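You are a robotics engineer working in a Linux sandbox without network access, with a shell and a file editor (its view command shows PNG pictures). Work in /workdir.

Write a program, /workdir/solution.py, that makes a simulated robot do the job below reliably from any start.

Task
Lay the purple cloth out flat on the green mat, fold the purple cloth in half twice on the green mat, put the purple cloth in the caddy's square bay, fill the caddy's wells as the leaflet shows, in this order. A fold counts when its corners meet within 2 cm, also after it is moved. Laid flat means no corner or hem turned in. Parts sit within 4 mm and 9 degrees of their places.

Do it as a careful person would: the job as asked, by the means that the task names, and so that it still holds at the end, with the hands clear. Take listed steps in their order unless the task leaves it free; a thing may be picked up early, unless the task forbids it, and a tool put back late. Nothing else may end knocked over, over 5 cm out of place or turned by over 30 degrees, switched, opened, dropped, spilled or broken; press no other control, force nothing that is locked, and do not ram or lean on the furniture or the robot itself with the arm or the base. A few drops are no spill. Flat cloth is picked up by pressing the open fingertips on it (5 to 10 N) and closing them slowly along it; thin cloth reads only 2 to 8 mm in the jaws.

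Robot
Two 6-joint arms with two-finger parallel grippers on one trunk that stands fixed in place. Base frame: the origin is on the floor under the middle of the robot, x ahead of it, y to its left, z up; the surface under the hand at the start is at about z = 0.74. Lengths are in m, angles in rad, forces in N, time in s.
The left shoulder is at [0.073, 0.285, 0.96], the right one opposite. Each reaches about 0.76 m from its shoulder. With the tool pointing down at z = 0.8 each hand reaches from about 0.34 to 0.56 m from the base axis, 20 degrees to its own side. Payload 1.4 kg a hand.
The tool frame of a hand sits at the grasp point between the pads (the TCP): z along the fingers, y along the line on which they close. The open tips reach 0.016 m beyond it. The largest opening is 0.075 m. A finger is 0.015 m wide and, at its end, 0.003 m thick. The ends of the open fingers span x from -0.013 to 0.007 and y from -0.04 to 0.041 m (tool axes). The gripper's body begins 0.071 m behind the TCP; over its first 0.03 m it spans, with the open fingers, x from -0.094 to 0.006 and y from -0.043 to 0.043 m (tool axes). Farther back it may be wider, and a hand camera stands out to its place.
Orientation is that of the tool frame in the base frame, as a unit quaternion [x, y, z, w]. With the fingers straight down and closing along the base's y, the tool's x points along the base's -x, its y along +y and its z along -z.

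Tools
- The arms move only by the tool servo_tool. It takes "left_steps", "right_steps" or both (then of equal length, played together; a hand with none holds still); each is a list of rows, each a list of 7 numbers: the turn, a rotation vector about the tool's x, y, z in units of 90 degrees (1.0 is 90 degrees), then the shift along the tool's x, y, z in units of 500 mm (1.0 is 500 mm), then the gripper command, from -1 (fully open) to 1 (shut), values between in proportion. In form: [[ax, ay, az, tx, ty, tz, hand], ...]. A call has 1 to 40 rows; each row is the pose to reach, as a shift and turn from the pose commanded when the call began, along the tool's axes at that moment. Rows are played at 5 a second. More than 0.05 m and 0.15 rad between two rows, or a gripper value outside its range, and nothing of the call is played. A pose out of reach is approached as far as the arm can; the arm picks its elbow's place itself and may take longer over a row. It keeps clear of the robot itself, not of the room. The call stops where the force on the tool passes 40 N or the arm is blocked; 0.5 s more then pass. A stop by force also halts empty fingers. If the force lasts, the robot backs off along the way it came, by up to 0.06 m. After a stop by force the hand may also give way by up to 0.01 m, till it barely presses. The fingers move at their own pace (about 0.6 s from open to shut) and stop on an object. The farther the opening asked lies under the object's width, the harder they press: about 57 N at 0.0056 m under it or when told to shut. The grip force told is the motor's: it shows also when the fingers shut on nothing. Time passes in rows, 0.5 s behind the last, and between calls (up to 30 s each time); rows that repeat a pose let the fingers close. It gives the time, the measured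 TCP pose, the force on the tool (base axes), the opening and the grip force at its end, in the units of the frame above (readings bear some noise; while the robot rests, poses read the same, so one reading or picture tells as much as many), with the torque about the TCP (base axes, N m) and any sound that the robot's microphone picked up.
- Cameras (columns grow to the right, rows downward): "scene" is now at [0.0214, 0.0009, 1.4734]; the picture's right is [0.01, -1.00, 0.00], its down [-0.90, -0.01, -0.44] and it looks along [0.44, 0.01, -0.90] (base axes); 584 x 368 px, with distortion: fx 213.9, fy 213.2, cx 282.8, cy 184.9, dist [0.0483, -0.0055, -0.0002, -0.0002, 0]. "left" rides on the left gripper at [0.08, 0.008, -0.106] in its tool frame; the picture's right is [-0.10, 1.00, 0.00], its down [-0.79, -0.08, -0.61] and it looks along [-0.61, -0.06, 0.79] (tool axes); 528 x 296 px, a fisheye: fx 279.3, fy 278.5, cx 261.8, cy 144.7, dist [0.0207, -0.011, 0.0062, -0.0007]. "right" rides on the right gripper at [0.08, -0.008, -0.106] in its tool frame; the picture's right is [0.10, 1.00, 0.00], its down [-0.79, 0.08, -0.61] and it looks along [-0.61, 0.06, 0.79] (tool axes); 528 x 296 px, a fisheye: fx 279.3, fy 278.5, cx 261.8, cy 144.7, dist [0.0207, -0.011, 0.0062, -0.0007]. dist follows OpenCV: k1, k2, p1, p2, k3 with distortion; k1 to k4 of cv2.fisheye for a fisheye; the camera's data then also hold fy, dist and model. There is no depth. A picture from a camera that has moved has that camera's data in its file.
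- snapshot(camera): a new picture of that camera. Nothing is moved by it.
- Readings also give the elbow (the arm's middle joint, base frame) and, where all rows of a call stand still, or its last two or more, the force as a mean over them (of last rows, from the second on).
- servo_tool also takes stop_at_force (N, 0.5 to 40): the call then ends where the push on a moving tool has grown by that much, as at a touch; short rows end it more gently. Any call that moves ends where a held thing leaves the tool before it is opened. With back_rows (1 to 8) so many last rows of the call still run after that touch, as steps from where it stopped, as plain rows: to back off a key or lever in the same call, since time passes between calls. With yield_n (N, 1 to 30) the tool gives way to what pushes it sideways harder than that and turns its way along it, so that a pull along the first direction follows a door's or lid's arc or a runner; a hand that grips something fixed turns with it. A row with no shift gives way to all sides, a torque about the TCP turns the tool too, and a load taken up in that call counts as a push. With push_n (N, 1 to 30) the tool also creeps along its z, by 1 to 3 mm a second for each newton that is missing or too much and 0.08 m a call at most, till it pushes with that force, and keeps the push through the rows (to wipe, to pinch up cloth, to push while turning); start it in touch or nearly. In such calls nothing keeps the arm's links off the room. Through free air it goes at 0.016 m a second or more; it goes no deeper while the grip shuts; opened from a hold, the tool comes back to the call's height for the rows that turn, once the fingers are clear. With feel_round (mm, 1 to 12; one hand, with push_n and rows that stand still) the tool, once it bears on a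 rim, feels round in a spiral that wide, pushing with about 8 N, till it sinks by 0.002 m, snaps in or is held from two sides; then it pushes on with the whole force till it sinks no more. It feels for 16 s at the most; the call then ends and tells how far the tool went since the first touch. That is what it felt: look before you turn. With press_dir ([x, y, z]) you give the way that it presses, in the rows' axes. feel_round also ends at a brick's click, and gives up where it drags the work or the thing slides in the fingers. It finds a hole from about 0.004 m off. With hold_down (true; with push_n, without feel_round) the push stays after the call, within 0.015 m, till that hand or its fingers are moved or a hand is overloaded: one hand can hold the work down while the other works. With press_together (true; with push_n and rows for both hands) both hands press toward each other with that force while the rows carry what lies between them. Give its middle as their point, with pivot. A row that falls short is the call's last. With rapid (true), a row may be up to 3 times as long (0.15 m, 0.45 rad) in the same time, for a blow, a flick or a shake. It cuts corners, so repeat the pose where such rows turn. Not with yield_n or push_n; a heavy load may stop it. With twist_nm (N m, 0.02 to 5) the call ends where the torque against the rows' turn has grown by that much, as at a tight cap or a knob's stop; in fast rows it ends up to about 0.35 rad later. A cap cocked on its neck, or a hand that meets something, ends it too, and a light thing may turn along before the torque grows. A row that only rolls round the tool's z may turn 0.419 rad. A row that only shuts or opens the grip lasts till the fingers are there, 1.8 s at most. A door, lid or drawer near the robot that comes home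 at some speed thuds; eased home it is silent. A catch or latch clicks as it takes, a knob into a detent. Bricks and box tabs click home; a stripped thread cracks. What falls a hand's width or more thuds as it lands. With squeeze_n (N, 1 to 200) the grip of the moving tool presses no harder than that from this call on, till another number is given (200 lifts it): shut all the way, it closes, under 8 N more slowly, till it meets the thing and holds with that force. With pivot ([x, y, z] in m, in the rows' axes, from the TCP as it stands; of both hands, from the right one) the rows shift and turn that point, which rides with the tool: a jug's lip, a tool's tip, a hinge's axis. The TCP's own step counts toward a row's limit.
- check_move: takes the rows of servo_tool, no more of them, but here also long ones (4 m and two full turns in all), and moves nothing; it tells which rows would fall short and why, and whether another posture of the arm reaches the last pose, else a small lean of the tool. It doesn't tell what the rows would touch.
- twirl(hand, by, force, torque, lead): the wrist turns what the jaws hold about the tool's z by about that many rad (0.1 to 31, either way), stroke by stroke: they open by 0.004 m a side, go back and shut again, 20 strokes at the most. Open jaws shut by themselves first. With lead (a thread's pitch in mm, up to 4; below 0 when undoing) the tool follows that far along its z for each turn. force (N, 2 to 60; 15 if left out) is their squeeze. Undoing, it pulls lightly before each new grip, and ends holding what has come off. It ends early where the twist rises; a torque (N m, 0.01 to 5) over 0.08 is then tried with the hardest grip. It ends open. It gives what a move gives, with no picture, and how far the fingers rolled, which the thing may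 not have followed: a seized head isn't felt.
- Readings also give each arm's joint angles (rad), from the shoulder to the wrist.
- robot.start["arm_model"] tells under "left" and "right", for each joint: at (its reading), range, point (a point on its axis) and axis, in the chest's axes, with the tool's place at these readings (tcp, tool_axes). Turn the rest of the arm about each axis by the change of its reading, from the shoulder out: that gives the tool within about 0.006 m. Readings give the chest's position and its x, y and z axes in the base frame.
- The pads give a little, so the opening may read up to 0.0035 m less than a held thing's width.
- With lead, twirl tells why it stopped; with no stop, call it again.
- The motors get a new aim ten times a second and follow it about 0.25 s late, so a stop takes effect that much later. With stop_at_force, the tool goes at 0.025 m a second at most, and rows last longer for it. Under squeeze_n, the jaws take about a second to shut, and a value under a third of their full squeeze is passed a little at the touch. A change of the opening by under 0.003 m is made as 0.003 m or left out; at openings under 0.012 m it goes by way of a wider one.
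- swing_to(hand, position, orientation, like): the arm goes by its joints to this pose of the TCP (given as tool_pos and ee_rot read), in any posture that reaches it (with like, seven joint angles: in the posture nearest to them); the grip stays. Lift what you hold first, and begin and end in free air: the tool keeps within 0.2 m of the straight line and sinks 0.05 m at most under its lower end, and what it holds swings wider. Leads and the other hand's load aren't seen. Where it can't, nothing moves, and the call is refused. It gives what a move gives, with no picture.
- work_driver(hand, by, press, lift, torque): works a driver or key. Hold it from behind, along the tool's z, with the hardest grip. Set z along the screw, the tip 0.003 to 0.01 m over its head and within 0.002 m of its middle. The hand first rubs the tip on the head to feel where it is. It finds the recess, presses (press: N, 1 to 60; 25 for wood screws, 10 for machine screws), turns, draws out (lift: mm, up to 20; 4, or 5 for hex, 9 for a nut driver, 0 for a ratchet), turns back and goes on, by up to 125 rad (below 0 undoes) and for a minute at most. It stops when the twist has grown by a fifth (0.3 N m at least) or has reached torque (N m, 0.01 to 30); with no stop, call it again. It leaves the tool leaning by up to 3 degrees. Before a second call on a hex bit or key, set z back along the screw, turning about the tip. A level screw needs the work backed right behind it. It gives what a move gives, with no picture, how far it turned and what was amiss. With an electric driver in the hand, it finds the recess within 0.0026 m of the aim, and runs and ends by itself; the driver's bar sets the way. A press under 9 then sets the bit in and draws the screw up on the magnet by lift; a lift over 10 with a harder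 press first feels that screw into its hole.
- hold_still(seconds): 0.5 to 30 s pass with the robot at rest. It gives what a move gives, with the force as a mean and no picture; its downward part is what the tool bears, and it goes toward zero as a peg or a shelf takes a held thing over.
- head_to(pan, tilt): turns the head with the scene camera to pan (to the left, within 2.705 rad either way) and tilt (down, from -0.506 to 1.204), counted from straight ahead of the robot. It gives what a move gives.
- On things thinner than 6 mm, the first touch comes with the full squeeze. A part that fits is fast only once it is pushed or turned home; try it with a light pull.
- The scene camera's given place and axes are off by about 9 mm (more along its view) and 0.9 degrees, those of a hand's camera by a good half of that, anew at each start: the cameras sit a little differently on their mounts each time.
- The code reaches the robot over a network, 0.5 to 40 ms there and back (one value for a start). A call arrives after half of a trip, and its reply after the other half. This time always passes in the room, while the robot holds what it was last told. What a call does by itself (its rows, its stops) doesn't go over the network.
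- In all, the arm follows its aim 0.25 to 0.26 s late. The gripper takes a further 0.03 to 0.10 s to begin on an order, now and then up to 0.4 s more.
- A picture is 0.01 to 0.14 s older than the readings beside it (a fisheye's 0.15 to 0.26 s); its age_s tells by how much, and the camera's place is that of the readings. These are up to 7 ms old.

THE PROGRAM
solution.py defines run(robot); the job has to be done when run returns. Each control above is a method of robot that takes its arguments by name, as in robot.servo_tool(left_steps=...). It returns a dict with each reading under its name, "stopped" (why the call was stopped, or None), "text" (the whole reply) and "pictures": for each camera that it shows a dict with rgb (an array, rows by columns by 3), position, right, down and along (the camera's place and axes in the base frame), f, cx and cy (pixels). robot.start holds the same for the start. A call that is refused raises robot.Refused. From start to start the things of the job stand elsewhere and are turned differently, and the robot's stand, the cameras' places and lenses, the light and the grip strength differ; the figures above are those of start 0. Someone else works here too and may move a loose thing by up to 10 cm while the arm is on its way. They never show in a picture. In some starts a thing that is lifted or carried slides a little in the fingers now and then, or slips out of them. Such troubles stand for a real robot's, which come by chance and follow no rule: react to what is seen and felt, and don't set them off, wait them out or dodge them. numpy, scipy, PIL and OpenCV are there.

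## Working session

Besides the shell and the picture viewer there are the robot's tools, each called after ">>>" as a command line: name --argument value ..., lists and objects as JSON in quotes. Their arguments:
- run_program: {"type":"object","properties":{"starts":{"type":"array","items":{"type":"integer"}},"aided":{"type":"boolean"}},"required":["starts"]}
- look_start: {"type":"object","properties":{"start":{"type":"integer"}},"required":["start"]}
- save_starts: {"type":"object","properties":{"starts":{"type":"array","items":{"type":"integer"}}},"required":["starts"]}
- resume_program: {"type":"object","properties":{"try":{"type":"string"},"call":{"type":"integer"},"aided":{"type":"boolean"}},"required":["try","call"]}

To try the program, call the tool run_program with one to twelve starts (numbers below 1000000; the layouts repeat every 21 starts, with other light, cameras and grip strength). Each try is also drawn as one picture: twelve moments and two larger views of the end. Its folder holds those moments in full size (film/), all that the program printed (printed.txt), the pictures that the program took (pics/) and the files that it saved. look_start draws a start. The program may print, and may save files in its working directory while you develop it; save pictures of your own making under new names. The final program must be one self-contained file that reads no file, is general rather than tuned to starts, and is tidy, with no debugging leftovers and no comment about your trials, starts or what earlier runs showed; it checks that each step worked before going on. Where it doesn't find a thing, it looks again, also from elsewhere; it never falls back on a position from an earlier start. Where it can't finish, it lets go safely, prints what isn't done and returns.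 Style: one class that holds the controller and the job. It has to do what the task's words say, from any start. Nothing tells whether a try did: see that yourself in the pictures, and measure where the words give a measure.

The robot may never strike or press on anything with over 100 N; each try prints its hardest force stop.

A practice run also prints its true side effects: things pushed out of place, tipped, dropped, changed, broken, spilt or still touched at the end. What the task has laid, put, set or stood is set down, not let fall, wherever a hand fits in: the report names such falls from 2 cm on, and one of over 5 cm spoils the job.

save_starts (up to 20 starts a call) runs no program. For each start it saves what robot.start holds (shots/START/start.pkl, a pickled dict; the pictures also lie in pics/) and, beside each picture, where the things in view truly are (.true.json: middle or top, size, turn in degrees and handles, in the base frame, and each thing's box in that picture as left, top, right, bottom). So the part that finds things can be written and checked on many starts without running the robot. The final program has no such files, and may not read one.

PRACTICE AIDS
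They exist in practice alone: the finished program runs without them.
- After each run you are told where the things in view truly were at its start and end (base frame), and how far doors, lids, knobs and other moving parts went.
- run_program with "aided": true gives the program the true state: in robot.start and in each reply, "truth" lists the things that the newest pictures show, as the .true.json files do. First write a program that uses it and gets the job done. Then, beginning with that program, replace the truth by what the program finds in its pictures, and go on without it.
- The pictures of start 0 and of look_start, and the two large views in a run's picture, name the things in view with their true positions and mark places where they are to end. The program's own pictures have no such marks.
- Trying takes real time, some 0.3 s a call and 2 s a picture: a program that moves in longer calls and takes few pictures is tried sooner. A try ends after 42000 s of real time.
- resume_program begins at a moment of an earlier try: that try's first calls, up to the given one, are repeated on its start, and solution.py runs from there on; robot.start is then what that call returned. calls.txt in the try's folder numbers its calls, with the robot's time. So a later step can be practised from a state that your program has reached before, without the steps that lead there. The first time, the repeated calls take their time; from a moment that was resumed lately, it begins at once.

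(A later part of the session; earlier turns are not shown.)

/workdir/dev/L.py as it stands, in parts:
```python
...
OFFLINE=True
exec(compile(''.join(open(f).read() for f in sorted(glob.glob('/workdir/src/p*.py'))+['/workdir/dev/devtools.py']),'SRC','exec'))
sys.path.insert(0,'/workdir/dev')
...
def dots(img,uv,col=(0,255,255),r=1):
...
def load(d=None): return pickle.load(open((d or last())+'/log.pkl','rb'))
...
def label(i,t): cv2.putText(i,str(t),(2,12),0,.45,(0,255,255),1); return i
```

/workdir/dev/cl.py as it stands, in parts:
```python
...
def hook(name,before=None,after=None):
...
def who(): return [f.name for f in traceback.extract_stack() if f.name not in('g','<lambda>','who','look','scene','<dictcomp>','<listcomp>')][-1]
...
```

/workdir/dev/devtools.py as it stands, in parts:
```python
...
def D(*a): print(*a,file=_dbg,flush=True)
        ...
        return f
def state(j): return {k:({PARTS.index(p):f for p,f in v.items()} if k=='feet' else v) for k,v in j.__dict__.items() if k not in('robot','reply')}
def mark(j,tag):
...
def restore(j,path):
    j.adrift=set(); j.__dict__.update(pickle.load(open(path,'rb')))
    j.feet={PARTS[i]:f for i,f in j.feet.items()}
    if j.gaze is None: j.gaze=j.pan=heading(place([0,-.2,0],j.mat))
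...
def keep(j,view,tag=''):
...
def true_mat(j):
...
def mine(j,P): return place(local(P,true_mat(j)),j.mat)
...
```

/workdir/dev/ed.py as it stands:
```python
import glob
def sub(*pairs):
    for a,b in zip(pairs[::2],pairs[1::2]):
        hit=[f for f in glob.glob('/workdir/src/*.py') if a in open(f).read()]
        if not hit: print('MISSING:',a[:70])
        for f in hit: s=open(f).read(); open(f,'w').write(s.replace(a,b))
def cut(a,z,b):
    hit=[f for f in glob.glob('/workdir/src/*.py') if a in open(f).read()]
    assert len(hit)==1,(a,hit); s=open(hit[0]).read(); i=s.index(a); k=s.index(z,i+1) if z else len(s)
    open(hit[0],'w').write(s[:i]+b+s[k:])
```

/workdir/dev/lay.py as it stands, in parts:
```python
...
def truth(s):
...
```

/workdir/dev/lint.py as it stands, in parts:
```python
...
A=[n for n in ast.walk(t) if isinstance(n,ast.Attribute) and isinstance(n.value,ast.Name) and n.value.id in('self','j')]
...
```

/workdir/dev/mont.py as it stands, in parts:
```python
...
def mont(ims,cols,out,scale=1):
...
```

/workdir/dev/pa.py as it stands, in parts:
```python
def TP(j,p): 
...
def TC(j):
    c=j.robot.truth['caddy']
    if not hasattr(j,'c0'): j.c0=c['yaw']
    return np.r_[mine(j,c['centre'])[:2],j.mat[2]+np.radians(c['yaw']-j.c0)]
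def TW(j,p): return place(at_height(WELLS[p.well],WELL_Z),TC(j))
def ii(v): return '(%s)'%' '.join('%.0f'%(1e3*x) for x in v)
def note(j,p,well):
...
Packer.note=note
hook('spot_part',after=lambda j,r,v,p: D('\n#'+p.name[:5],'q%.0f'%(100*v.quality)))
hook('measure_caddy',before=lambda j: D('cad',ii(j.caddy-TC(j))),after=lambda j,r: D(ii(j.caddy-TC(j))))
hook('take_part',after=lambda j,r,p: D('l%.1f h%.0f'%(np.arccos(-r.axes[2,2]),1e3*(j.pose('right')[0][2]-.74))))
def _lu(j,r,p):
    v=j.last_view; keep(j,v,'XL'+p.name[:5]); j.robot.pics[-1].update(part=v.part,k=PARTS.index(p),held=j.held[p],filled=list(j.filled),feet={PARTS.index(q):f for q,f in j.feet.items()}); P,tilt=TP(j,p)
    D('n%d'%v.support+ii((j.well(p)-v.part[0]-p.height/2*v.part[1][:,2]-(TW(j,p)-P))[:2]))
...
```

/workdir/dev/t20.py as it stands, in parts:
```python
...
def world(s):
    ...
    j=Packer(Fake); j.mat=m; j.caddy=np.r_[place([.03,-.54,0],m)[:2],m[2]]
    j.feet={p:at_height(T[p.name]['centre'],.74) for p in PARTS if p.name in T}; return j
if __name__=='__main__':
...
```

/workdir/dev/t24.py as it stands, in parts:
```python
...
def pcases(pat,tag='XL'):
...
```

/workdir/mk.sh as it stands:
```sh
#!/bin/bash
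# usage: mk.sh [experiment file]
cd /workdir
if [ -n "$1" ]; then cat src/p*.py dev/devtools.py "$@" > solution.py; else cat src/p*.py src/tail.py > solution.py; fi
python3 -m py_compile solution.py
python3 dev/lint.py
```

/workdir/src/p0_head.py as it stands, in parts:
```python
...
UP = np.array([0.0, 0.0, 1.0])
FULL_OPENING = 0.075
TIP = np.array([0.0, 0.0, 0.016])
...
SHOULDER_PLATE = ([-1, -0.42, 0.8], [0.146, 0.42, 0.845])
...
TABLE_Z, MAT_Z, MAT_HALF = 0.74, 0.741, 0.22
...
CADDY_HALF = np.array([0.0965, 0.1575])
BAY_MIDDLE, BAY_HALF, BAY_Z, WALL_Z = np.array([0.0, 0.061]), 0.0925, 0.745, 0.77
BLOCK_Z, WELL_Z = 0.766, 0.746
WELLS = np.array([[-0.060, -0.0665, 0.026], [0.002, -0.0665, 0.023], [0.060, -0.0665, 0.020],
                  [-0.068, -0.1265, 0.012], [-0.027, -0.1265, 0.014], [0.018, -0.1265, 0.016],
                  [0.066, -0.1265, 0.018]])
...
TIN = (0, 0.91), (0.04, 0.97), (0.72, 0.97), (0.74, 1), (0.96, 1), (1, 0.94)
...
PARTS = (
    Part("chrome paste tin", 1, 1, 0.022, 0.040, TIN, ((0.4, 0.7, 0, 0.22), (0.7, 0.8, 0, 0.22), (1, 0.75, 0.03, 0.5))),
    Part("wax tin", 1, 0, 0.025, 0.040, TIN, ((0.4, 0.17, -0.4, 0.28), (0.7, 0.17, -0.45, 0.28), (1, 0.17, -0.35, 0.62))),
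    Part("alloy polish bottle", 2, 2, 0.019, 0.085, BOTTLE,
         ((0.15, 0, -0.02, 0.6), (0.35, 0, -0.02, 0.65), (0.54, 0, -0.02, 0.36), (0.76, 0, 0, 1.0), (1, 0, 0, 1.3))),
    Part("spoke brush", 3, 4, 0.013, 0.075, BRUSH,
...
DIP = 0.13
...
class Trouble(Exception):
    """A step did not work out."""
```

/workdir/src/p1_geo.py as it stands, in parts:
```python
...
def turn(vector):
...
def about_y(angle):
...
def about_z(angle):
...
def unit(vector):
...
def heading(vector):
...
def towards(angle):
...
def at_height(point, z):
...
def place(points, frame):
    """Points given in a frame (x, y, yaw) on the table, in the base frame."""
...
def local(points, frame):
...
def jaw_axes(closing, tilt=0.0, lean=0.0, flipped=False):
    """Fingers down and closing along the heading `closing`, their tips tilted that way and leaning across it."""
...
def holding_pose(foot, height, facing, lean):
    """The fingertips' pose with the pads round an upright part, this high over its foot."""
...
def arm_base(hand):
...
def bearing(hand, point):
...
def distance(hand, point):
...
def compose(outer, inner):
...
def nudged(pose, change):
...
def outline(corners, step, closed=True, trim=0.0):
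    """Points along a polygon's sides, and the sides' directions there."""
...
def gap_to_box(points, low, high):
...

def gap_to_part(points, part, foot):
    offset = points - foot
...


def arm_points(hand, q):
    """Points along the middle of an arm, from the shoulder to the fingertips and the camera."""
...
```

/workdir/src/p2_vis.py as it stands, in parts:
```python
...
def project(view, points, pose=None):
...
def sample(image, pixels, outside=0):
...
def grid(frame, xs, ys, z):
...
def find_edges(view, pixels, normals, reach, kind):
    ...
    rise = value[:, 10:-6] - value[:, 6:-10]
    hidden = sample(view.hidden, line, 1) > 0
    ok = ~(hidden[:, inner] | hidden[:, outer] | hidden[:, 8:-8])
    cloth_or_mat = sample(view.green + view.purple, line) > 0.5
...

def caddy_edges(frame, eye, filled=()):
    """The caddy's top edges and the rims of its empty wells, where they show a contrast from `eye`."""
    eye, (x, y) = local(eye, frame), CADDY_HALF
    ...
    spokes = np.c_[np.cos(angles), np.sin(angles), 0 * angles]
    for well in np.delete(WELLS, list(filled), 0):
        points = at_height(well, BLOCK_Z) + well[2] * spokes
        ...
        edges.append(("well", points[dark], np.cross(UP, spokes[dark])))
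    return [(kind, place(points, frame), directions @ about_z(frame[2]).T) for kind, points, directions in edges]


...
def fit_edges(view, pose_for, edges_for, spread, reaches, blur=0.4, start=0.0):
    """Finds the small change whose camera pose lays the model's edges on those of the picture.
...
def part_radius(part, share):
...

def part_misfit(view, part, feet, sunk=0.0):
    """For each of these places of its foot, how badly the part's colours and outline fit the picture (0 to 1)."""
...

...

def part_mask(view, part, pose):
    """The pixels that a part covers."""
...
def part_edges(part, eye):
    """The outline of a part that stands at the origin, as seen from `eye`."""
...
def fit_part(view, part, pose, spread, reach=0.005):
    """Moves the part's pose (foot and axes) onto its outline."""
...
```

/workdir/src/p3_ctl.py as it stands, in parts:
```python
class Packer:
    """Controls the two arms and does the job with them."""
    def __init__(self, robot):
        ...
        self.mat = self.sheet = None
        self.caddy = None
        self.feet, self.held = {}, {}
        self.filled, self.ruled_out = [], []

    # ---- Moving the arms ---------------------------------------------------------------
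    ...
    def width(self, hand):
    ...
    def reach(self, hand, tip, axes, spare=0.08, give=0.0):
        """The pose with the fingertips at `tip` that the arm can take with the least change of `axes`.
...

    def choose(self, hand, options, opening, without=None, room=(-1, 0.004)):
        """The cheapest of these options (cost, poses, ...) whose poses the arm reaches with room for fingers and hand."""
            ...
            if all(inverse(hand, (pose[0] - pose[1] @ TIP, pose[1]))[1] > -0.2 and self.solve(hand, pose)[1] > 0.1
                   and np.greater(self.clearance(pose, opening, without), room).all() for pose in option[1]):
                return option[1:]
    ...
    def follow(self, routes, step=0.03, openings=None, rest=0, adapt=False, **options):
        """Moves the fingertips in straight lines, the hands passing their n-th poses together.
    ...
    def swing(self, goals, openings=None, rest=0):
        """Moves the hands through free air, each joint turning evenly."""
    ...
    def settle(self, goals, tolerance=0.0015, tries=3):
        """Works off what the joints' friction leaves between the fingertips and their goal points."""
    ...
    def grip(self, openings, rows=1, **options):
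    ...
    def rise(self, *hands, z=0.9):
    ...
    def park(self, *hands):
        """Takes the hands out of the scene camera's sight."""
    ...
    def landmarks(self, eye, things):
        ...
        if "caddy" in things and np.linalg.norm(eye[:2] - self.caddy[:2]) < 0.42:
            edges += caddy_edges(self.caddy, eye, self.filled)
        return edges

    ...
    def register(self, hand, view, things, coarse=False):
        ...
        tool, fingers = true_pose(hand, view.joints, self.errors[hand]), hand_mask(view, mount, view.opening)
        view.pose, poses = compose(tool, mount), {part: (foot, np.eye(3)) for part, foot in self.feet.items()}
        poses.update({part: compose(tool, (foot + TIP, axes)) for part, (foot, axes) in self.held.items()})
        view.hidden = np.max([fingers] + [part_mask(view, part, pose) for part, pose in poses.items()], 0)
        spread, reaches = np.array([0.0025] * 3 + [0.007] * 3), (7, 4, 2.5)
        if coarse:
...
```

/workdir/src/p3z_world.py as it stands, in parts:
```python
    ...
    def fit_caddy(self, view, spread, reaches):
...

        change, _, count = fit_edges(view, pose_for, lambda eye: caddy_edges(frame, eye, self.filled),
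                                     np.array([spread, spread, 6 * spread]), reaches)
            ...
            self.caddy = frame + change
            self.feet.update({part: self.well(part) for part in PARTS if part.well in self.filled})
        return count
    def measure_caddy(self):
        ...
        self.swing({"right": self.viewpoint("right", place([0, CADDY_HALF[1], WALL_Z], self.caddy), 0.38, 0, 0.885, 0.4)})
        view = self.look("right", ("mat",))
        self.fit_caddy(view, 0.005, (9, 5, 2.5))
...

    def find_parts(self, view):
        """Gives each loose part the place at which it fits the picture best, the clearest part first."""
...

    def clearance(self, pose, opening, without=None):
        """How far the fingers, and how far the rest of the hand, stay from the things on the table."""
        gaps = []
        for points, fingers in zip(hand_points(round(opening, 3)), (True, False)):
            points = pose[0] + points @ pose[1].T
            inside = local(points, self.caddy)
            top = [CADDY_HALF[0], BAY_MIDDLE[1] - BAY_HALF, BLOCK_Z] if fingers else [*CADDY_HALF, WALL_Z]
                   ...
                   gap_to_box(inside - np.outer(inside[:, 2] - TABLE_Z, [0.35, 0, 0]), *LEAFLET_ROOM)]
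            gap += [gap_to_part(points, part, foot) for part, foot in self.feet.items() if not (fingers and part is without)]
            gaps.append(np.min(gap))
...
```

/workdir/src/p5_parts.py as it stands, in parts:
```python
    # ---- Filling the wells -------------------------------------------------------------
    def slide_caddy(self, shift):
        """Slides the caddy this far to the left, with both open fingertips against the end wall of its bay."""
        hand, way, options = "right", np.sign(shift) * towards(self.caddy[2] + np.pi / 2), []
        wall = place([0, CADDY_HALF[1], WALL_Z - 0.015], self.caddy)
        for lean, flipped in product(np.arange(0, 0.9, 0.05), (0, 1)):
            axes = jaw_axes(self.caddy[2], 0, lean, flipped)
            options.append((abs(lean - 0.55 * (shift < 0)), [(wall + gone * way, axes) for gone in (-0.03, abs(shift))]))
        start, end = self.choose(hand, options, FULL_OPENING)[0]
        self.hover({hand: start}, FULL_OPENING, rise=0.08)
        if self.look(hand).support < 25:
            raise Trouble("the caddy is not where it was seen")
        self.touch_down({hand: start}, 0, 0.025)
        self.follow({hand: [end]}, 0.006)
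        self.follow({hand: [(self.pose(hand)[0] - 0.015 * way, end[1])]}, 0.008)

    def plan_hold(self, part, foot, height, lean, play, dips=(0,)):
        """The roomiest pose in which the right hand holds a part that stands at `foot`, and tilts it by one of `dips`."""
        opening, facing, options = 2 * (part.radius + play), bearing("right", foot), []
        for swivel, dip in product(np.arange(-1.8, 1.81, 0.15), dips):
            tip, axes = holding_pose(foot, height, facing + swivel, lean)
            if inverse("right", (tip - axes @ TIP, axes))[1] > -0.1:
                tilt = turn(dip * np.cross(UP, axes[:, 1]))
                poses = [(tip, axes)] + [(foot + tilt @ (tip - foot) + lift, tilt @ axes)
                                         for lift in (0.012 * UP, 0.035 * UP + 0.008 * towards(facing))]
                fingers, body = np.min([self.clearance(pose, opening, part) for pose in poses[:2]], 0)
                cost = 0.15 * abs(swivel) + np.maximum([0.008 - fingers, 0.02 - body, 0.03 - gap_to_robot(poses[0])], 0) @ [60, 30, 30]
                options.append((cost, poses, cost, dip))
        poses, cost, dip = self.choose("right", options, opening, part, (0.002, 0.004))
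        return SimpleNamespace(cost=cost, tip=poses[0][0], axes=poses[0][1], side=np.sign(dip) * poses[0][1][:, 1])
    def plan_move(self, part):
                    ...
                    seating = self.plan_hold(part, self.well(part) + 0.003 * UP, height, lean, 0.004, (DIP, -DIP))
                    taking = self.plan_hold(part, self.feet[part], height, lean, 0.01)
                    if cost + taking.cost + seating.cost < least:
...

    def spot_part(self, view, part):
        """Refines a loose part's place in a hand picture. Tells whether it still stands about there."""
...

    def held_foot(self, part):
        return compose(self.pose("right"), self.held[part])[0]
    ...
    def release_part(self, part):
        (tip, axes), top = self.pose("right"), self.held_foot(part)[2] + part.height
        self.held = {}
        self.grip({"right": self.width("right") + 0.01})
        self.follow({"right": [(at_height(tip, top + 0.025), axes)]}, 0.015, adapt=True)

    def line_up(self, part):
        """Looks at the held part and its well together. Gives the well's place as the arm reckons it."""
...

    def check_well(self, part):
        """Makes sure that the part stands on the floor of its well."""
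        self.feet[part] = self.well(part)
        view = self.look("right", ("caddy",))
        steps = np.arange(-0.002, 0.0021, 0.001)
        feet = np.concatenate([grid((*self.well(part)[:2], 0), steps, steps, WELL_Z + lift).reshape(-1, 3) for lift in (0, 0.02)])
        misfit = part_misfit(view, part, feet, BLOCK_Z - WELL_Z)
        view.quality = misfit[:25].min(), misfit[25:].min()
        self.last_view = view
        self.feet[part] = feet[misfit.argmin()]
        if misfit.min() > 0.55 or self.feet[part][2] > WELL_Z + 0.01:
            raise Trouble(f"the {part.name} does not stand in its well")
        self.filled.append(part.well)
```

```bash
cd /workdir/dev && python3 - <<'E'
import re
s=open('devtools.py').read()
s=s.replace("if k not in('robot','reply')}","if k not in('robot','reply','held','ruled_out','last_view')}")
open('devtools.py','w').write(s)
s=open('pa.py').read()
s=s.replace("""    c=j.robot.truth['caddy']
    if not hasattr(j,'c0'): j.c0=c['yaw']
    return np.r_[mine(j,c['centre'])[:2],j.mat[2]+np.radians(c['yaw']-j.c0)]""","""    c=j.robot.truth["caddy's square bay"]
    if not hasattr(j,'c0'): j.c0=c['yaw']
    f=np.r_[mine(j,c['top'])[:2],j.mat[2]+np.radians(c['yaw']-j.c0)]; return np.r_[place([0,-.061,0],f)[:2],f[2]]""")
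open('pa.py','w').write(s)
E
python3 t23.py 069s4:XLvisor:0 069s4:XLvisor:3 069s4:XLtouch:0 069s4:XLsaddl:0 069s4:XAsaddl:0 069s4:XS:-1; sed -n 275,278p ../runs/069_start4/calls.txt | cut -c1-600; python3 - <<'E'
import sys; sys.path.insert(0,'/workdir/dev')
from lay import *
e=[e for e in load('/workdir/runs/069_start4') if e.get('tag','')=='XS'][-1]
print([t for t in e['truth'] if 'visor' in t['name'] or 'bay' in t['name']])
E
```

```text
275 360.0 s servo_tool
276 361.4 s servo_tool
277 363.0 s hold_still
278 363.7 s swing_to
[{'name': "caddy's square bay", 'top': [0.519, -0.136, 0.745], 'size': [0.185, 0.185], 'yaw': -104.0}, {'name': 'visor spray bottle', 'centre': [0.311, -0.23, 0.755], 'size': [0.03, 0.03, 0.09], 'yaw': -161.0, 'tilt': 90, 'foot_top_z': [0.738, 0.773]}]
```

View /workdir/view/a.png

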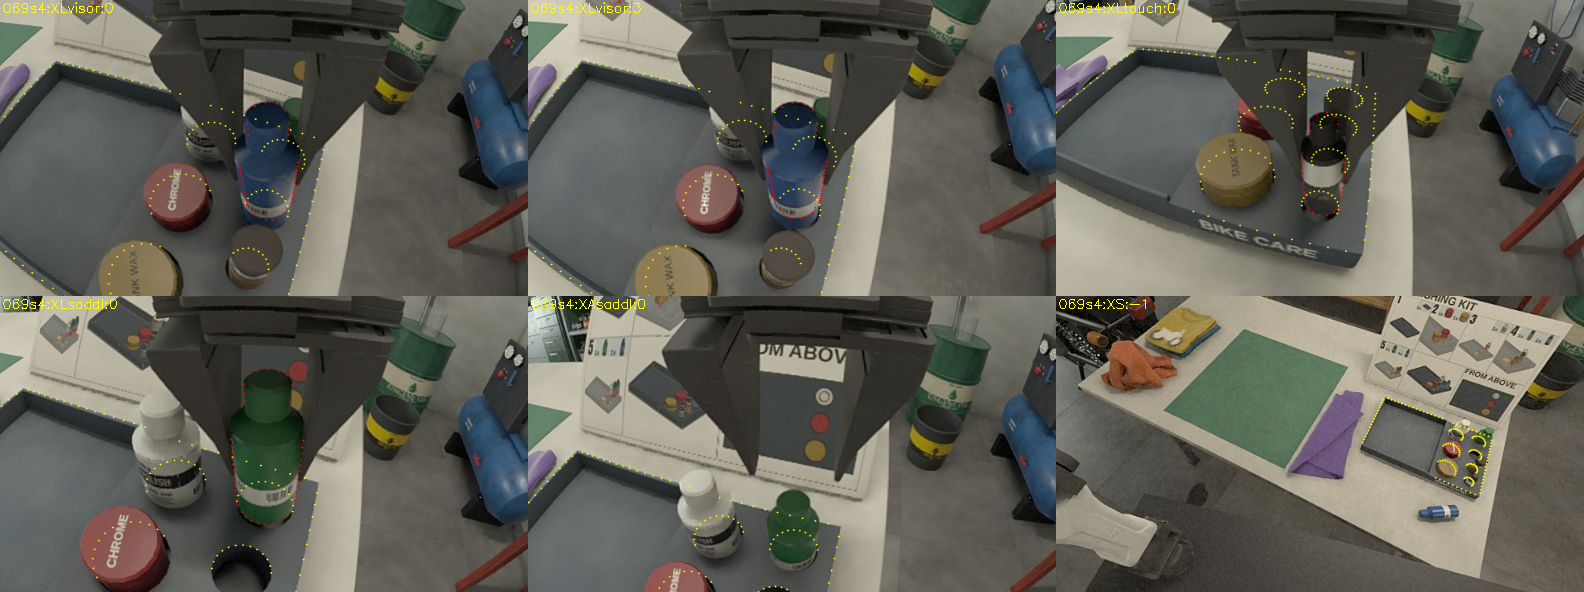

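```bash
cd /workdir && cat > /tmp/e.py <<'E'
import sys; sys.path.insert(0,'/workdir/dev')
from ed import *
cut('def part_misfit','def part_mask','''def part_misfit(view, part, feet, axis=UP, sunk=0.0):
    """For each of these places of its foot, how badly the part's colours and outline fit the picture (0 to 1)."""
    sight, lying = view.pose[0] - feet - part.height / 2 * axis, 1 - axis[2]
    across = unit(np.cross(axis, sight))
    image = np.dstack([view.red, view.blue, np.log(view.value + 0.02), 1 - view.hidden])

    def seen(spots, step=0.0):
        share, angle, scale = np.array(spots, float).T[..., None, None]
        end = np.trunc(2 * share - 1)
        front = np.cross(across, axis) * np.where(end, np.sign(sight @ axis)[:, None], 1)
        points = (feet + (share * part.height + lying * end * step) * axis
                  + (scale * part_radius(part, share) + step) * (np.cos(angle) * front + np.sin(angle) * across))
        return sample(image, project(view, points)) * (share * part.height >= sunk)

    looks = part.looks[:-1] if lying > 0.5 else part.looks
    colours = seen([(share, angle, 1) if share < 1 else (share, 2.6 * angle, 0.55)
                    for share, *_ in looks for angle in (-0.9, -0.3, 0.3, 0.9)])
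    expected = np.repeat(looks, 4, 0)[:, None, 1:]
    tolerance = 0.05 + 0.33 * np.hypot(expected[..., 0], expected[..., 1])
    shade = colours[..., 2] - np.log(expected[..., 2])
    shade -= np.clip(np.median(shade, 0), -0.7 + 0.4 * lying, 0.1 + 0.5 * lying)
    extreme = (expected[..., 2] == expected[..., 2].max()) * 1.0 - (expected[..., 2] == expected[..., 2].min())
    misfit = (((colours[..., :2] - expected[..., :2]) ** 2).sum(2) / tolerance ** 2
              + (shade / np.where(shade * extreme > 0, 0.6, 0.2)) ** 2)
    inside = np.where(colours[..., 3] < 0.5, 0.45, misfit / (misfit + 3)).mean(0)
    rim = [(share, side * np.pi / 2, 1) for share in (0.1, 0.3, 0.55, 0.7 + 0.22 * lying) for side in (1, -1)]
    rim += [(0, angle, 1) for angle in (-0.8, 0, 0.8)] + [(1, angle, 1) for angle in (-2.4, -1.6, 1.6, 2.4, np.pi)]
    inner, outer = seen(rim, -0.0035), seen(rim, 0.003)
    contrast = ((inner - outer)[..., :3] ** 2).sum(2) / 0.12 ** 2
    return 0.6 * inside + 0.4 * np.where(inner[..., 3] * outer[..., 3] < 0.5, 0.4, 1 / (1 + contrast)).mean(0)


def part_guesses(view, part, spots, headings):
    """The part standing, or lying with its top towards one of `headings`, with its middle over each of `spots`.

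    Gives the misfits and the feet, each by posture and spot, and the axes of each posture.
    """
    postures = [np.eye(3)] + [lying_axes(angle) for angle in headings]
    feet = [spots] + [spots + part.radius * UP - part.height / 2 * towards(angle) for angle in headings]
    misfits = [part_misfit(view, part, row, axes[:, 2]) + 0.04 * (1 - axes[2, 2]) for row, axes in zip(feet, postures)]
    return np.array(misfits), feet, postures


''')
cut('def gap_to_part','def arm_points','''def gap_to_part(points, part, pose):
    offset = (points - pose[0]) @ pose[1]
    spots = np.stack([np.hypot(offset[..., 0], offset[..., 1]), offset[..., 2]], -1)
    return np.minimum(gap_to_box(spots, [-1, 0], [part.radius, 0.78 * part.height]),
                      gap_to_box(spots, [-1, 0], [part.radius * part.profile[-2][1], part.height]))


def lying_axes(angle):
    """The axes of a part that has fallen over towards this heading."""
    return turn(np.pi / 2 * towards(angle + np.pi / 2))


def spot_under(part, pose):
    """The spot under a part's middle on which it rests."""
    return pose[0] + part.height / 2 * pose[1][:, 2] * [1, 1, 0] - part.radius * (1 - pose[1][2, 2]) * UP


''')
sub('self.feet, self.held = {}, {}','self.poses, self.held = {}, {}',
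'''        view.pose, poses = compose(tool, mount), {part: (foot, np.eye(3)) for part, foot in self.feet.items()}
        poses.update({part: compose(tool, (foot + TIP, axes)) for part, (foot, axes) in self.held.items()})
        view.hidden = np.max([fingers] + [part_mask(view, part, pose) for part, pose in poses.items()], 0)
''','''        view.pose = compose(tool, mount)
        view.hidden = np.max([fingers] + [part_mask(view, part, compose(tool, (foot + TIP, axes))) for part, (foot, axes) in self.held.items()]
                             + [part_mask(view, part, pose) / 2 for part, pose in self.poses.items() if part not in self.held], 0)
''',
'hidden = sample(view.hidden, line, 1) > 0\n    ok = ~(','hidden = sample(view.hidden, line, 1) > (0.6 if kind == "part" else 0)\n    ok = ~(',
'''            edges += caddy_edges(self.caddy, eye, self.filled)
''','''            edges += caddy_edges(self.caddy, eye, self.seated)
''','caddy_edges(frame, eye, self.filled)','caddy_edges(frame, eye, self.seated)',
'def caddy_edges(frame, eye, filled=()):','def caddy_edges(frame, eye, seated=()):',
'''The caddy's top edges and the rims of its empty wells, where''','''The caddy's top edges, the rims of its empty wells and the tops of the seated parts, where''',
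'np.delete(WELLS, list(filled), 0)','np.delete(WELLS, [part.well for part in seated], 0)',
'''    return [(kind, place(points, frame), directions @''','''    for part in seated:
        top = at_height(WELLS[part.well], WELL_Z + part.height)
        far = spokes[spokes @ unit((top - eye) * [1, 1, 0]) > 0]
        edges.append(("part", top + part_radius(part, 0.99) * far, np.cross(UP, far)))
    return [(kind, place(points, frame), directions @''',
'self.filled, self.ruled_out','self.seated, self.ruled_out',
'self.feet.update({part: self.well(part) for part in PARTS if part.well in self.filled})','self.poses.update({part: (self.well(part), np.eye(3)) for part in self.seated})',
'gap_to_part(points, part, foot) for part, foot in self.feet.items() if not (fingers and part is without)]',
'gap_to_part(points, part, pose) for part, pose in {**self.poses, **moved}.items() if not (fingers and part in moved)]',
'def clearance(self, pose, opening, without=None):','def clearance(self, pose, opening, moved=()):',
'''stay from the things on the table."""
        gaps = []''','''stay from the things on the table.

        `moved` gives the pose of a part that is between the fingers.
        """
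        gaps, moved = [], dict(moved)''',
'options, opening, without=None,','options, opening, moved=(),','self.clearance(pose, opening, without)','self.clearance(pose, opening, moved)',
'''        opening, facing, options = 2 * (part.radius + play), bearing("right", foot), []
''','''        opening, facing, options = 2 * (part.radius + play), bearing("right", foot), []
        moved = {part: (foot, np.eye(3))}
''','self.clearance(pose, opening, part) for','self.clearance(pose, opening, moved) for','options, opening, part, (0.002','options, opening, moved, (0.002',
'self.plan_hold(part, self.feet[part],','self.plan_hold(part, self.poses[part][0],')
cut('    def find_parts','    def clearance','''    def open_table(self, step):
        """The spots on the table, round the mat and the caddy, at which a loose part may be."""
        spots = grid(self.mat, np.arange(-0.26, 0.2, step), np.arange(-0.74, 0.22, step), TABLE_Z).reshape(-1, 3)
        inside = local(spots, self.caddy)
        return spots[(inside[:, 0] < -CADDY_HALF[0]) | (np.abs(inside[:, 1]) > CADDY_HALF[1] + 0.15 * (inside[:, 0] > 0.12))]

    def find_parts(self, view):
        """Gives each loose part the pose in which it fits the picture best, the clearest part first."""
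        spots, guesses = self.open_table(0.004), {}
        for part in set(PARTS) - set(self.seated):
            misses = [spot for missed, spot in self.ruled_out if missed is part]
            guesses[part] = misfits, _, _ = part_guesses(view, part, spots, np.arange(0, 6.2, 0.35) if misses else ())
            if part in self.poses:
                misfits += np.interp(np.linalg.norm(spots - spot_under(part, self.poses[part]), axis=1),
                                     [0.005, 0.02, 0.12, 0.3], [0, 0.02, 0.03, 0.07])
            for spot in misses[1:]:
                misfits += 0.06 * (np.linalg.norm(spots - spot, axis=1) < 0.016)
        while guesses:
            part = min(guesses, key=lambda part: guesses[part][0].min())
            misfits, feet, postures = guesses.pop(part)
            posture, spot = np.unravel_index(misfits.argmin(), misfits.shape)
            self.poses[part] = feet[posture][spot], postures[posture]
            for other, (misfits, feet, postures) in guesses.items():
                for row, foot, axes in zip(misfits, feet, postures):
                    core = foot + np.array([0.15, 0.5, 0.85])[:, None, None] * other.height * axes[:, 2]
                    row[gap_to_part(core, part, self.poses[part]).min(0) < other.radius - 0.006] = 1

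''')
cut('    def spot_part','    def held_foot','''    def spot_part(self, part, spot, axes):
        """Refines a loose part's pose in a picture that is taken with the fingertips high over `spot`."""
        hand, steps, pose = "right", np.arange(-0.016, 0.0161, 0.002), self.poses[part]
        eye = spot + axes @ (self.mount[hand][0] - TIP)
        ahead = max(SHOULDER_PLATE[1][0] + 0.02 - eye[0], 0) * (eye[1] > SHOULDER_PLATE[0][1])
        self.rise(hand, z=0.875)
        self.swing({hand: self.reach(hand, at_height(spot + [ahead, 0, 0], 0.87), axes)}, {hand: FULL_OPENING})
        view, spot = self.look(hand), spot_under(part, pose)
        misfits, feet, postures = part_guesses(view, part, grid((*spot[:2], 0), steps, steps, spot[2]).reshape(-1, 3),
                                               np.arange(0, 6.2, 0.1) if pose[1][2, 2] < 0.5 else ())
        posture, best = np.unravel_index(misfits.argmin(), misfits.shape)
        view.quality = misfits.min()
        self.last_view = view
        if misfits.min() > 0.45:
            self.ruled_out.append((part, spot))
            raise Trouble(f"the {part.name} is not where it was seen")
        axes = postures[posture]
        spread = np.r_[0.004 * (1 - np.abs(axes[2]).round()), 0.05 * np.abs(axes[2, :2]), 0] + 1e-4
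        self.poses[part] = fit_part(view, part, (feet[posture][best], axes), spread)

    def grasp_part(self, part, tip, axes):
        """Comes down round a loose part and shuts the fingers, which draws it to their middle."""
        hand, (foot, posture), opening = "right", self.poses[part], 2 * (part.radius + 0.01)
        self.follow({hand: [(at_height(tip, foot[2] + 0.115), axes)]}, openings={hand: opening}, adapt=True)
        self.touch_down({hand: (tip, axes)}, 0, foot[2] + max(part.height * posture[2, 2], part.radius) + 0.012 - tip[2])
        self.settle({hand: tip}, 0.0015, 2)
        self.grip({hand: 0.0}, squeeze_n=200)
        if not part.radius < self.width(hand) + 0.004 < 2 * part.radius + 0.01:
            self.grip({hand: opening})
            raise Trouble(f"the fingers missed the {part.name}")
        tip, axes = self.pose(hand)
        axis = unit(posture[:, 2] @ axes * [1, 0, 1])
        self.held = {part: ((foot - tip) @ axes * [1, 0, 1], about_y(np.arctan2(axis[0], axis[2])))}

    def take_part(self, part):
        """Takes hold of a part that stands loose. Gives the plan for seating it."""
        taking = self.plan_move(part)[0]
        self.spot_part(part, taking.tip - 0.11 * taking.axes[:, 2], taking.axes)
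        taking, seating = self.plan_move(part)
        self.grasp_part(part, taking.tip, taking.axes)
        return seating

    def plan_righting(self, part):
        """The poses in which the hand takes a fallen part and stands it up, or at least lays it down more handily."""
        (foot, posture), opening, height = self.poses[part], 2 * (part.radius + 0.01), max(0.58 * part.height, 0.03)
        spots = self.open_table(0.025)
        gaps = [gap_to_part(spots, other, pose) for other, pose in self.poses.items() if other is not part]
        gaps += [gap_to_box(local(spots, self.caddy)[:, :2], -CADDY_HALF, CADDY_HALF), *(local(spots, self.mat)[:, :2] + [0.26, 0.72]).T]
        strain = np.abs(np.linalg.norm((spots - arm_base("right"))[:, :2], axis=1) - 0.38)
        spots = spots[np.argsort(strain - 4 * np.minimum(np.min(gaps, 0), 0.09))[:12]]

        def hold(foot, angle, lean):
            return compose((foot, lying_axes(angle)), holding_pose(np.zeros(3), height, np.pi * (lean < 0), lean))

        for slant, side in product((0.95, 1.05, 0.85, 1.15, 1.57, 1.35, 1.8, 2.0, 2.2), (1, -1)):
            options, lean = [], side * slant
            for (cost, spot), swivel in product(enumerate(spots), np.arange(-3, 3.1, 0.3)):
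                angle, bed = bearing("right", spot) + swivel, spot + part.radius * UP
                if slant < 1.2:
                    pose = holding_pose(spot, height, angle, lean)
                else:
                    pose = hold(bed + part.height / 2 * towards(angle), angle + np.pi, lean)
                options.append((0.1 * cost + abs(swivel), [pose, (pose[0] + 0.08 * UP, pose[1])]))
            with suppress(Trouble):
                first = hold(foot, heading(posture[:, 2]), lean)
                self.choose("right", [(0, [first, (first[0] + 0.06 * UP, first[1])])], opening, {part: (foot, posture)}, (0, 0.004))
                return first, self.choose("right", options, opening, {part: (foot - UP, posture)}, (0.01, 0.008))[0][0]
        raise Trouble(f"the hand has no way to stand the {part.name} up")

    def right_part(self, part):
        """Stands a fallen part up on a free spot of the table."""
        spot = spot_under(part, self.poses[part])
        self.spot_part(part, *self.viewpoint("right", spot, 0.26, 0, 0.87, 0.3))
        first, last = self.plan_righting(part)
        self.swing({"right": self.reach("right", at_height(first[0], 0.88), first[1])})
        self.grasp_part(part, *first)
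        self.carry_part(part, [(at_height(first[0], 0.87), first[1])])
        self.swing({"right": self.reach("right", at_height(last[0], 0.9), last[1])})
        self.carry_part(part, [(last[0] + 0.025 * UP, last[1])])
        self.follow({"right": [(last[0] - 0.002 * UP, last[1])]}, 0.005)
        self.release_part(part)

''')
sub('return turn(np.pi / 2 * towards(angle + np.pi / 2))','return about_z(angle) @ about_y(np.pi / 2)',
'''            self.held = {}
            raise Trouble(f"the {part.name} slipped''','''            self.held = {}
            self.ruled_out.append((part, self.pose("right")[0]))
            raise Trouble(f"the {part.name} slipped''',
'''        (tip, axes), top = self.pose("right"), self.held_foot(part)[2] + part.height
        self.held = {}
''','''        tip, axes = self.pose("right")
        self.poses[part] = compose((tip, axes), self.held.pop(part))
''','at_height(tip, top + 0.025)','at_height(tip, self.poses[part][0][2] + part.height + 0.025)',
'''        self.feet[part] = self.well(part)
        view = self.look''','''        view = self.look''',
'''        self.feet[part] = feet[misfit.argmin()]
        if misfit.min() > 0.55 or self.feet[part][2] > WELL_Z + 0.01:''','''        self.poses[part] = feet[misfit.argmin()], np.eye(3)
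        if misfit.min() > 0.55 or self.poses[part][0][2] > WELL_Z + 0.01:''','self.filled.append(part.well)','self.seated.append(part)',
'part_misfit(view, part, feet, BLOCK_Z - WELL_Z)','part_misfit(view, part, feet, sunk=BLOCK_Z - WELL_Z)')
import re
s=open('/workdir/dev/devtools.py').read()
s=s.replace("if k=='feet' else v)","if k=='poses' else [PARTS.index(p) for p in v] if k=='seated' else v)").replace("    j.feet={PARTS[i]:f for i,f in j.feet.items()}","    j.poses={PARTS[i]:f for i,f in j.poses.items()}; j.poses.update({PARTS[i]:(f,np.eye(3)) for i,f in j.__dict__.pop('feet',{}).items()}); j.seated=[PARTS[i] for i in j.seated]")
open('/workdir/dev/devtools.py','w').write(s)
s=open('/workdir/dev/pa.py').read()
s=s.replace("lambda j,r,v,p: D('\\n#'+p.name[:5],'q%.0f'%(100*v.quality))","lambda j,r,p,*a: D('\\n#'+p.name[:5],'q%.0f'%(100*j.last_view.quality))").replace("filled=list(j.filled),feet={PARTS.index(q):f for q,f in j.feet.items()}","filled=[q.well for q in j.seated]")
open('/workdir/dev/pa.py','w').write(s)
s=open('/workdir/dev/t20.py').read().replace("j.feet={p:at_height(T[p.name]['centre'],.74) for","j.poses={p:(at_height(T[p.name]['centre'],.74),np.eye(3)) for"); open('/workdir/dev/t20.py','w').write(s)
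E
python3 /tmp/e.py; grep -n "feet\[part\]\|self.feet\|filled" src/*.py
cd dev; cat > t31.py <<'E'
from t24 import *
from t20 import Fake
R={}
for d,e,p,c,tilt in pcases(sys.argv[1]):
    if len(e['filled'])<2: continue
    v=vw(e); j=Packer(Fake); j.caddy=e['caddy']; S=[q for q in PARTS if q.well in e['filled']]; fing=v.hidden.copy(); pose=v.pose
    part=pose[1].T@(e['part'][0]+p.height/2*e['part'][1][:,2]-pose[0]); TWl=place(at_height(WELLS[p.well],0)+[.03,-.54,0],e['mat']); o=[]
    for use in(0,1):
        v.hidden=np.max([fing,part_mask(v,p,e['part'])]+[part_mask(v,q,(j.well(q),np.eye(3)))/(1+use) for q in S],0); spread=np.array([0.0025] * 3 + [0.007] * 3)
        ch,_,n=max((fit_edges(v,lambda c:nudged(pose,c),lambda eye:caddy_edges(j.caddy,eye,S),spread,(7,4,2.5),start=s) for s in [0]+[np.r_[.006*towards(a),0,0,0] for a in range(6)]),key=lambda f:f[2]-np.linalg.norm(f[0]/spread))
        q=nudged(pose,ch); err=(j.well(p)-(q[0]+q[1]@part)-(TWl-c))[:2]; o.append((n,1e3*np.linalg.norm(err)))
    R.setdefault((d[-7:],p.name[:5]),[]).append(o)
for k,v in R.items(): print(*k,np.mean(v,0).round().astype(int).ravel(),end=' | ')
print(np.mean([np.mean(v,0) for v in R.values()],0))
E
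python3 t31.py '06[89]*'
```

```text
start11 alloy [23  4 24  3] | start11 spoke [60  1 64  2] | start11 touch [47  3 60  4] | start11 visor [24  8 35  7] | start22 alloy [55  1 56  1] | start22 spoke [39  3 46  4] | start22 touch [43  1 54  1] | start22 saddl [15  2 31  2] | start22 visor [11  2 27  2] | start37 alloy [44  4 42  5] | start37 spoke [50  0 58  1] | start37 touch [40  1 54  2] | start37 saddl [13  2 14  3] | start37 visor [18  1 29  3] | _start4 alloy [42  0 44  1] | _start4 spoke [30  1 35  3] | _start4 saddl [28  2 40  3] | _start4 visor [26  5 37  5] | _start5 alloy [47  3 43  2] | _start5 spoke [41  1 50  2] | _start5 touch [34  1 41  1] | _start5 saddl [24 11 44  8] | _start5 visor [18  6 33  7] | _start6 alloy [55  1 54  1] | _start6 spoke [28  1 38  2] | _start6 touch [42  1 52  2] | _start6 saddl [21  2 30  2] | _start6 visor [18  6 22  1] | _start4 touch [19  1 26  1] | [[32.9598  2.7053]
 [40.7888  2.753 ]]
```

```bash
cd /workdir/dev && cat > t32.py <<'E'
from t24 import *
ims=[]
for a in sys.argv[1:]:
    d,tag,k=a.split(':'); d,e,p,c,tilt=[x for x in pcases(d.replace('s','_start'),tag)][int(k)]; v=vw(e); S=3
    im=cv2.resize((255*(bgr(v.rgb)/255)**.55).astype(np.uint8),None,fx=S,fy=S,interpolation=cv2.INTER_CUBIC)
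    for kind,P,_ in caddy_edges(e['caddy'],v.pose[0],[q for q in PARTS if q.well in e['filled']]): dots(im,project(v,P)*S+1,(0,255,255),2)
    f,R=e['part']
    for kind,P,_ in part_edges(p,R.T@(v.pose[0]-f)): dots(im,project(v,f+P[::2]@R.T)*S+1,(0,0,255),2)
    ims.append(label(np.ascontiguousarray(im[::-1,::-1][200:,560:1080]),a))
mont(ims,3,'/workdir/view/a.png',1)
E
python3 t32.py 069s4:XLvisor:0 068s11:XLvisor:0 068s5:XLsaddl:0
```

```text
(no output)
```

View /workdir/view/a.png

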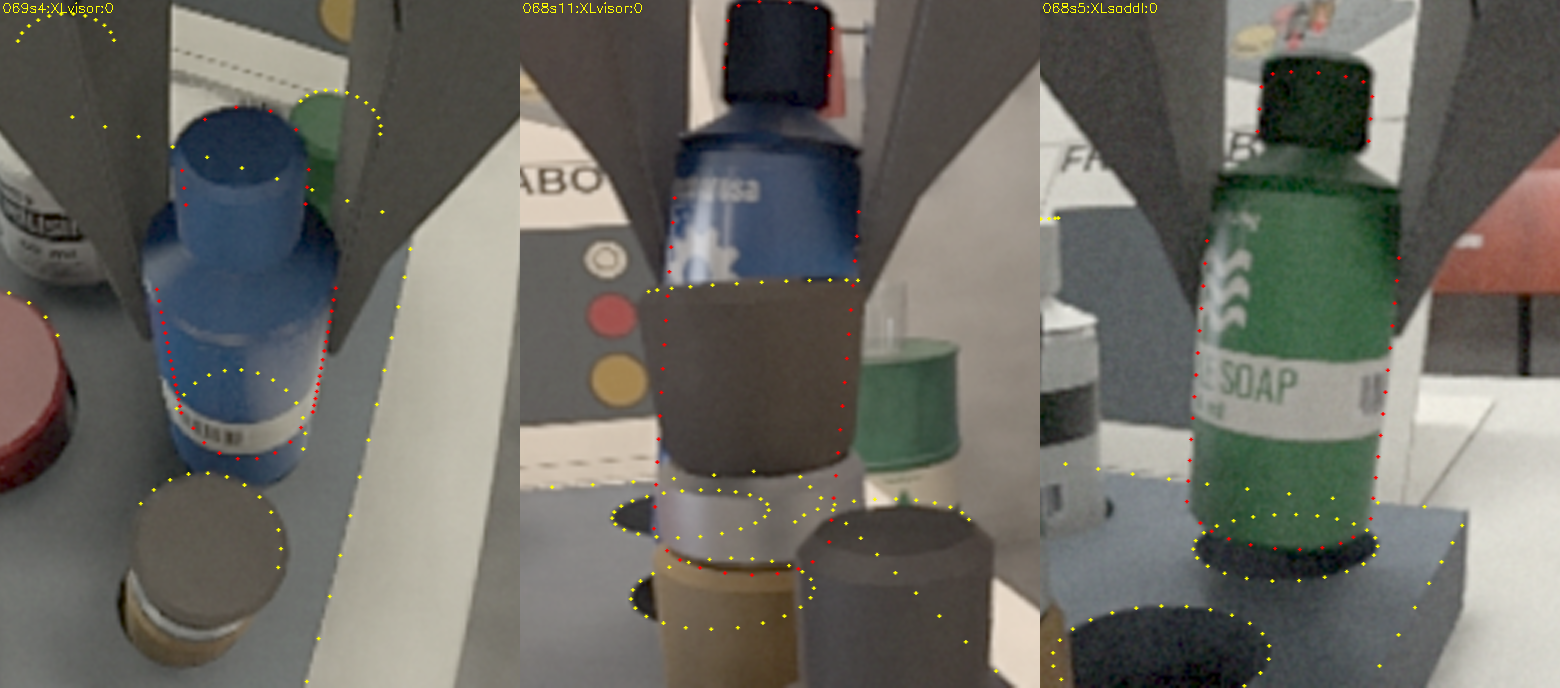

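```bash
cd /workdir && cat > /tmp/e.py <<'E'
import sys; sys.path.insert(0,'/workdir/dev')
from ed import *
cut('    def slide_caddy','    def plan_hold','''    def slide_caddy(self, shift):
        """Slides the caddy this far away from the robot, with its near wall between the open fingers."""
        hand, way, opening, options = "right", np.sign(shift) * towards(self.caddy[2]), 0.018, []
        for aside, tilt, lean, flipped in product((0, 0.015, 0.03), np.arange(-0.3, 0.7, 0.1), (0, 0.2, -0.2), (0, 1)):
            wall = place([0.002 + 0.006 * tilt - CADDY_HALF[0], aside - 0.012, WALL_Z - 0.012], self.caddy)
            axes = jaw_axes(self.caddy[2], tilt, lean, flipped)
            options.append((20 * aside + abs(tilt) + abs(lean), [(wall + gone * way, axes) for gone in (0, abs(shift) + 0.008)]))
        start, end = self.choose(hand, options, opening, room=(0.003, 0.006))[0]
        self.hover({hand: start}, opening, rise=0.1)
        if self.look(hand, ("caddy",)).support < 25:
            raise Trouble("the caddy is not where it was seen")
        self.touch_down({hand: start}, 0, 0.022)
        self.follow({hand: [end]}, 0.004)
        self.follow({hand: [(self.pose(hand)[0] - 0.005 * way, end[1])]})

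    def draw_caddy_near(self, part):
        """Draws the caddy towards the robot, as far as there is room, if the part's well lies at the arm's limit."""
        excess = distance("right", self.well(part)) - (0.62 if part.profile is TIN else 0.65)
        rim = outline(np.c_[CADDY_HALF * [[-1, -1], [-1, 1]], [0.75, 0.75]], 0.004, closed=False)[0]
        shift = next((shift for shift in np.arange(0, 0.08, 0.002) for other, pose in self.poses.items() if other not in self.seated
                      and gap_to_part(place(rim - [shift, 0, 0], self.caddy), other, pose).min() < 0.014), 0.08)
        if excess < 0.025 or shift < 0.015:
            return False
        self.slide_caddy(-min(shift, excess))
        return True

''')
cut('    def line_up','    def check_well','''    def line_up(self, part, grasp):
        """Looks at the held part and its well together. Gives the well's place as the arm reckons it."""
        view = self.look("right", ("caddy",))
        tool = view.tool[0] + view.tool[1] @ TIP, view.tool[1]
        for other in self.seated:
            if np.linalg.norm(self.well(other) - view.pose[0]) < np.linalg.norm(self.well(part) - view.pose[0]):
                view.hidden = np.maximum(view.hidden, part_mask(view, other, self.poses[other]))
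        foot, axes = fit_part(view, part, compose(tool, grasp), [0.002, 0.001, 0.0004, 0.005, 0.005, 1e-4], 0.003)
        view.part = foot, axes
        self.last_view = view
        self.held[part] = tool[1].T @ (foot - tool[0]), tool[1].T @ axes
        return self.held_foot(part) + self.well(part) - foot

    def dip_part(self, part, well, seating):
        """Dips the tilted part's low edge into the well, which centres it, and rights it on the way down."""
        def pose(offset, height, tilt, across=0.0):
            foot = well + offset * seating.side + across * np.cross(seating.side, UP) + height * UP
            return self.carrying_pose(part, foot, seating.axes, tilt * seating.side)

        start = pose(-0.0015, 0.024 + DIP * part.radius, DIP)
        self.follow({"right": [start]}, 0.004)
        self.settle({"right": start[0]}, 0.001)
        for stage in ([(-0.0015, 0.018, DIP), (0.0015, 0.014, DIP)], [(0.001, 0.011, DIP / 2), (0, 0.007, 0)], [(0, 0, 0)]):
            for stations in (stage, [(0, *stage[-1][1:], across) for across in (0.004, -0.004, 0)]):
                self.follow({"right": [pose(*station) for station in stations]}, 0.003)
                self.note(part, well)
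                if self.held_foot(part)[2] - well[2] < max(stage[-1][1] + 0.004, 0.01):
                    break
            else:
                return False
        return True

    def seat_part(self, part, seating):
        """Sets the held part into its well, or back where it stood if it will not go in."""
        (tip, axes), well, grasp, high = self.pose("right"), self.well(part), self.held[part], TABLE_Z + 0.112
        lifted = tip + (high - self.held_foot(part)[2]) * UP, axes
        route = [lifted, self.carrying_pose(part, at_height(well, high), seating.axes)]
        for across in (0, 0, 0.004, -0.004, 0.007, -0.007):
            if not self.carry_part(part, route + [self.carrying_pose(part, well + 0.037 * UP, seating.axes, DIP * seating.side)]):
                break
            route, well = [], self.line_up(part, grasp)
            if self.dip_part(part, well + across * np.cross(seating.side, UP), seating):
                self.release_part(part)
                return
        self.rise("right", z=lifted[0][2])
        self.carry_part(part, [lifted, (tip + 0.03 * UP, axes)])
        self.follow({"right": [(tip, axes)]}, 0.005)
        self.release_part(part)
        raise Trouble(f"the {part.name} did not go into its well")

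''')
s=open('/workdir/src/p5_parts.py').read()+'''
    def fill_wells(self):
        """Seats the parts step by step as the leaflet shows; within a step, the one with the nearer well first."""
        failures = []
        while loose := [part for part in PARTS if part not in self.seated]:
            self.survey_table()
            part = min(loose, key=lambda part: (part.step, failures.count(part), distance("right", self.well(part))))
            try:
                if self.poses[part][1][2, 2] < 0.5:
                    failures.append(part)
                    self.right_part(part)
                elif failures.count(part) % 2 or not self.draw_caddy_near(part):
                    self.seat_part(part, self.take_part(part))
                    self.check_well(part)
            except Trouble as trouble:
                D(trouble)
                failures.append(part)
            if failures.count(part) > 8:
                raise Trouble(f"the {part.name} could not be put into its well")
        for _ in range(3):
            self.survey_table()
            shift = local(at_height(self.home, 0), self.caddy)[0]
            if shift < 0.025:
                break
            self.slide_caddy(shift - 0.012)
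'''
open('/workdir/src/p5_parts.py','w').write(s)
sub('self.caddy = None\n','self.caddy = self.home = None\n','''        self.slide_caddy(-min(shift, excess))
''','''        self.slide_caddy(-min(shift, excess))
''','''        failures = []
        while loose''','''        failures, self.home = [], self.caddy
        while loose''')
sub('self.caddy = self.home = None\n','self.caddy = None\n','failures, self.home = [], self.caddy','failures, home = [], at_height(self.caddy, 0)','local(at_height(self.home, 0), self.caddy)','local(home, self.caddy)')
E
python3 /tmp/e.py
cat >> dev/pa.py <<'E'
_last={}
def _sv(j,v):
    keep(j,v,'XS')
    for q in PARTS:
        if q not in j.seated:
            P,t=TP(j,q); P[2]=.74; f=j.poses[q]
            if np.linalg.norm(P-_last.get(q,P))>.004: D('MOVED',q.name[:5],ii((P-_last[q])[:2]),t)
            _last[q]=P
            if np.linalg.norm(P-spot_under(q,f))>.013 or (t>45)!=(f[1][2,2]<.5): D('WRONG',q.name[:5],ii((spot_under(q,f)-P)[:2]),'L' if f[1][2,2]<.5 else 'U')
    c=TC(j)
    if np.abs(c-_last.get('c',c)).max()>.01: D('CADDY',ii(local(at_height(c,0),_last['c'])[:2]),'%.0fdeg'%np.degrees(c[2]-_last['c'][2]))
    _last['c']=c
hook('survey_table',after=_sv)
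hook('slide_caddy',before=lambda j,s: D('\n#slide',ii([s])))
_cw=Packer.check_well
def cw(j,p):
    try: _cw(j,p)
    finally: keep(j,j.last_view,'XA'+p.name[:5]); j.robot.pics[-1].update(k=PARTS.index(p)); P,t=TP(j,p); D('c%.0f/%.0f'%tuple(100*np.array(j.last_view.quality)),'OK' if t<5 and P[2]<.749 else 'BAD %s %d'%(ii(P-TW(j,p)),t))
Packer.check_well=cw
E
cat > dev/e40.py <<'E'
hook('follow',after=lambda j,r,*a,**k: who()=='slide_caddy' and len(a)>1 and D('F',np.round(j.reply['right_force'])))
def experiment(j):
    j.park(); j.find_mat(); true_mat(j); TC(j); j.calibrate('right'); j.survey_table(); mark(j,'cal'); j.fill_wells(); j.park(); j.scene()
E
./mk.sh dev/cl.py dev/pa.py dev/e40.py; cd dev; cat > t33.py <<'E'
from t20 import *
from multiprocessing import Pool
def f(s):
    j=world(s); o=[]; t=time.time(); rng=np.random.default_rng(s)
    for p in PARTS:
        c=j.poses[p][0]; a=rng.uniform(0,6.28); j.poses[p]=(c+p.radius*UP-p.height/2*towards(a),lying_axes(a))
        try: A,B=j.plan_righting(p); o.append('%.2f'%np.arccos(-A[1][:,2]@towards(a)))
        except Trouble: o.append('NONE')
        j.poses[p]=j.well(p),np.eye(3)
    return s,*o,'%.0fs'%(time.time()-t)
for r in Pool(2).map(f,range(0,21,2)): print(*r)
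E
OMP_NUM_THREADS=1 python3 t33.py
```

```text
0 1.57 1.57 1.57 0.95 1.57 0.95 0.95 0s
2 1.57 0.85 0.95 1.57 0.85 0.95 0.95 1s
4 1.57 1.57 1.57 0.95 1.57 1.57 0.95 1s
6 0.85 0.85 0.95 1.80 0.95 1.57 0.95 1s
8 1.57 1.57 1.80 0.95 NONE 1.57 0.95 1s
10 1.57 1.57 1.57 1.57 0.85 1.57 0.95 1s
12 1.57 1.57 0.95 0.95 0.85 0.95 0.95 1s
14 1.57 0.85 0.95 0.95 0.85 0.95 0.95 1s
16 0.85 0.85 0.95 0.95 0.95 1.57 1.80 1s
18 NONE 1.57 0.95 1.57 1.80 1.80 0.95 1s
20 1.57 0.85 1.57 0.95 0.85 1.57 1.05 1s
```

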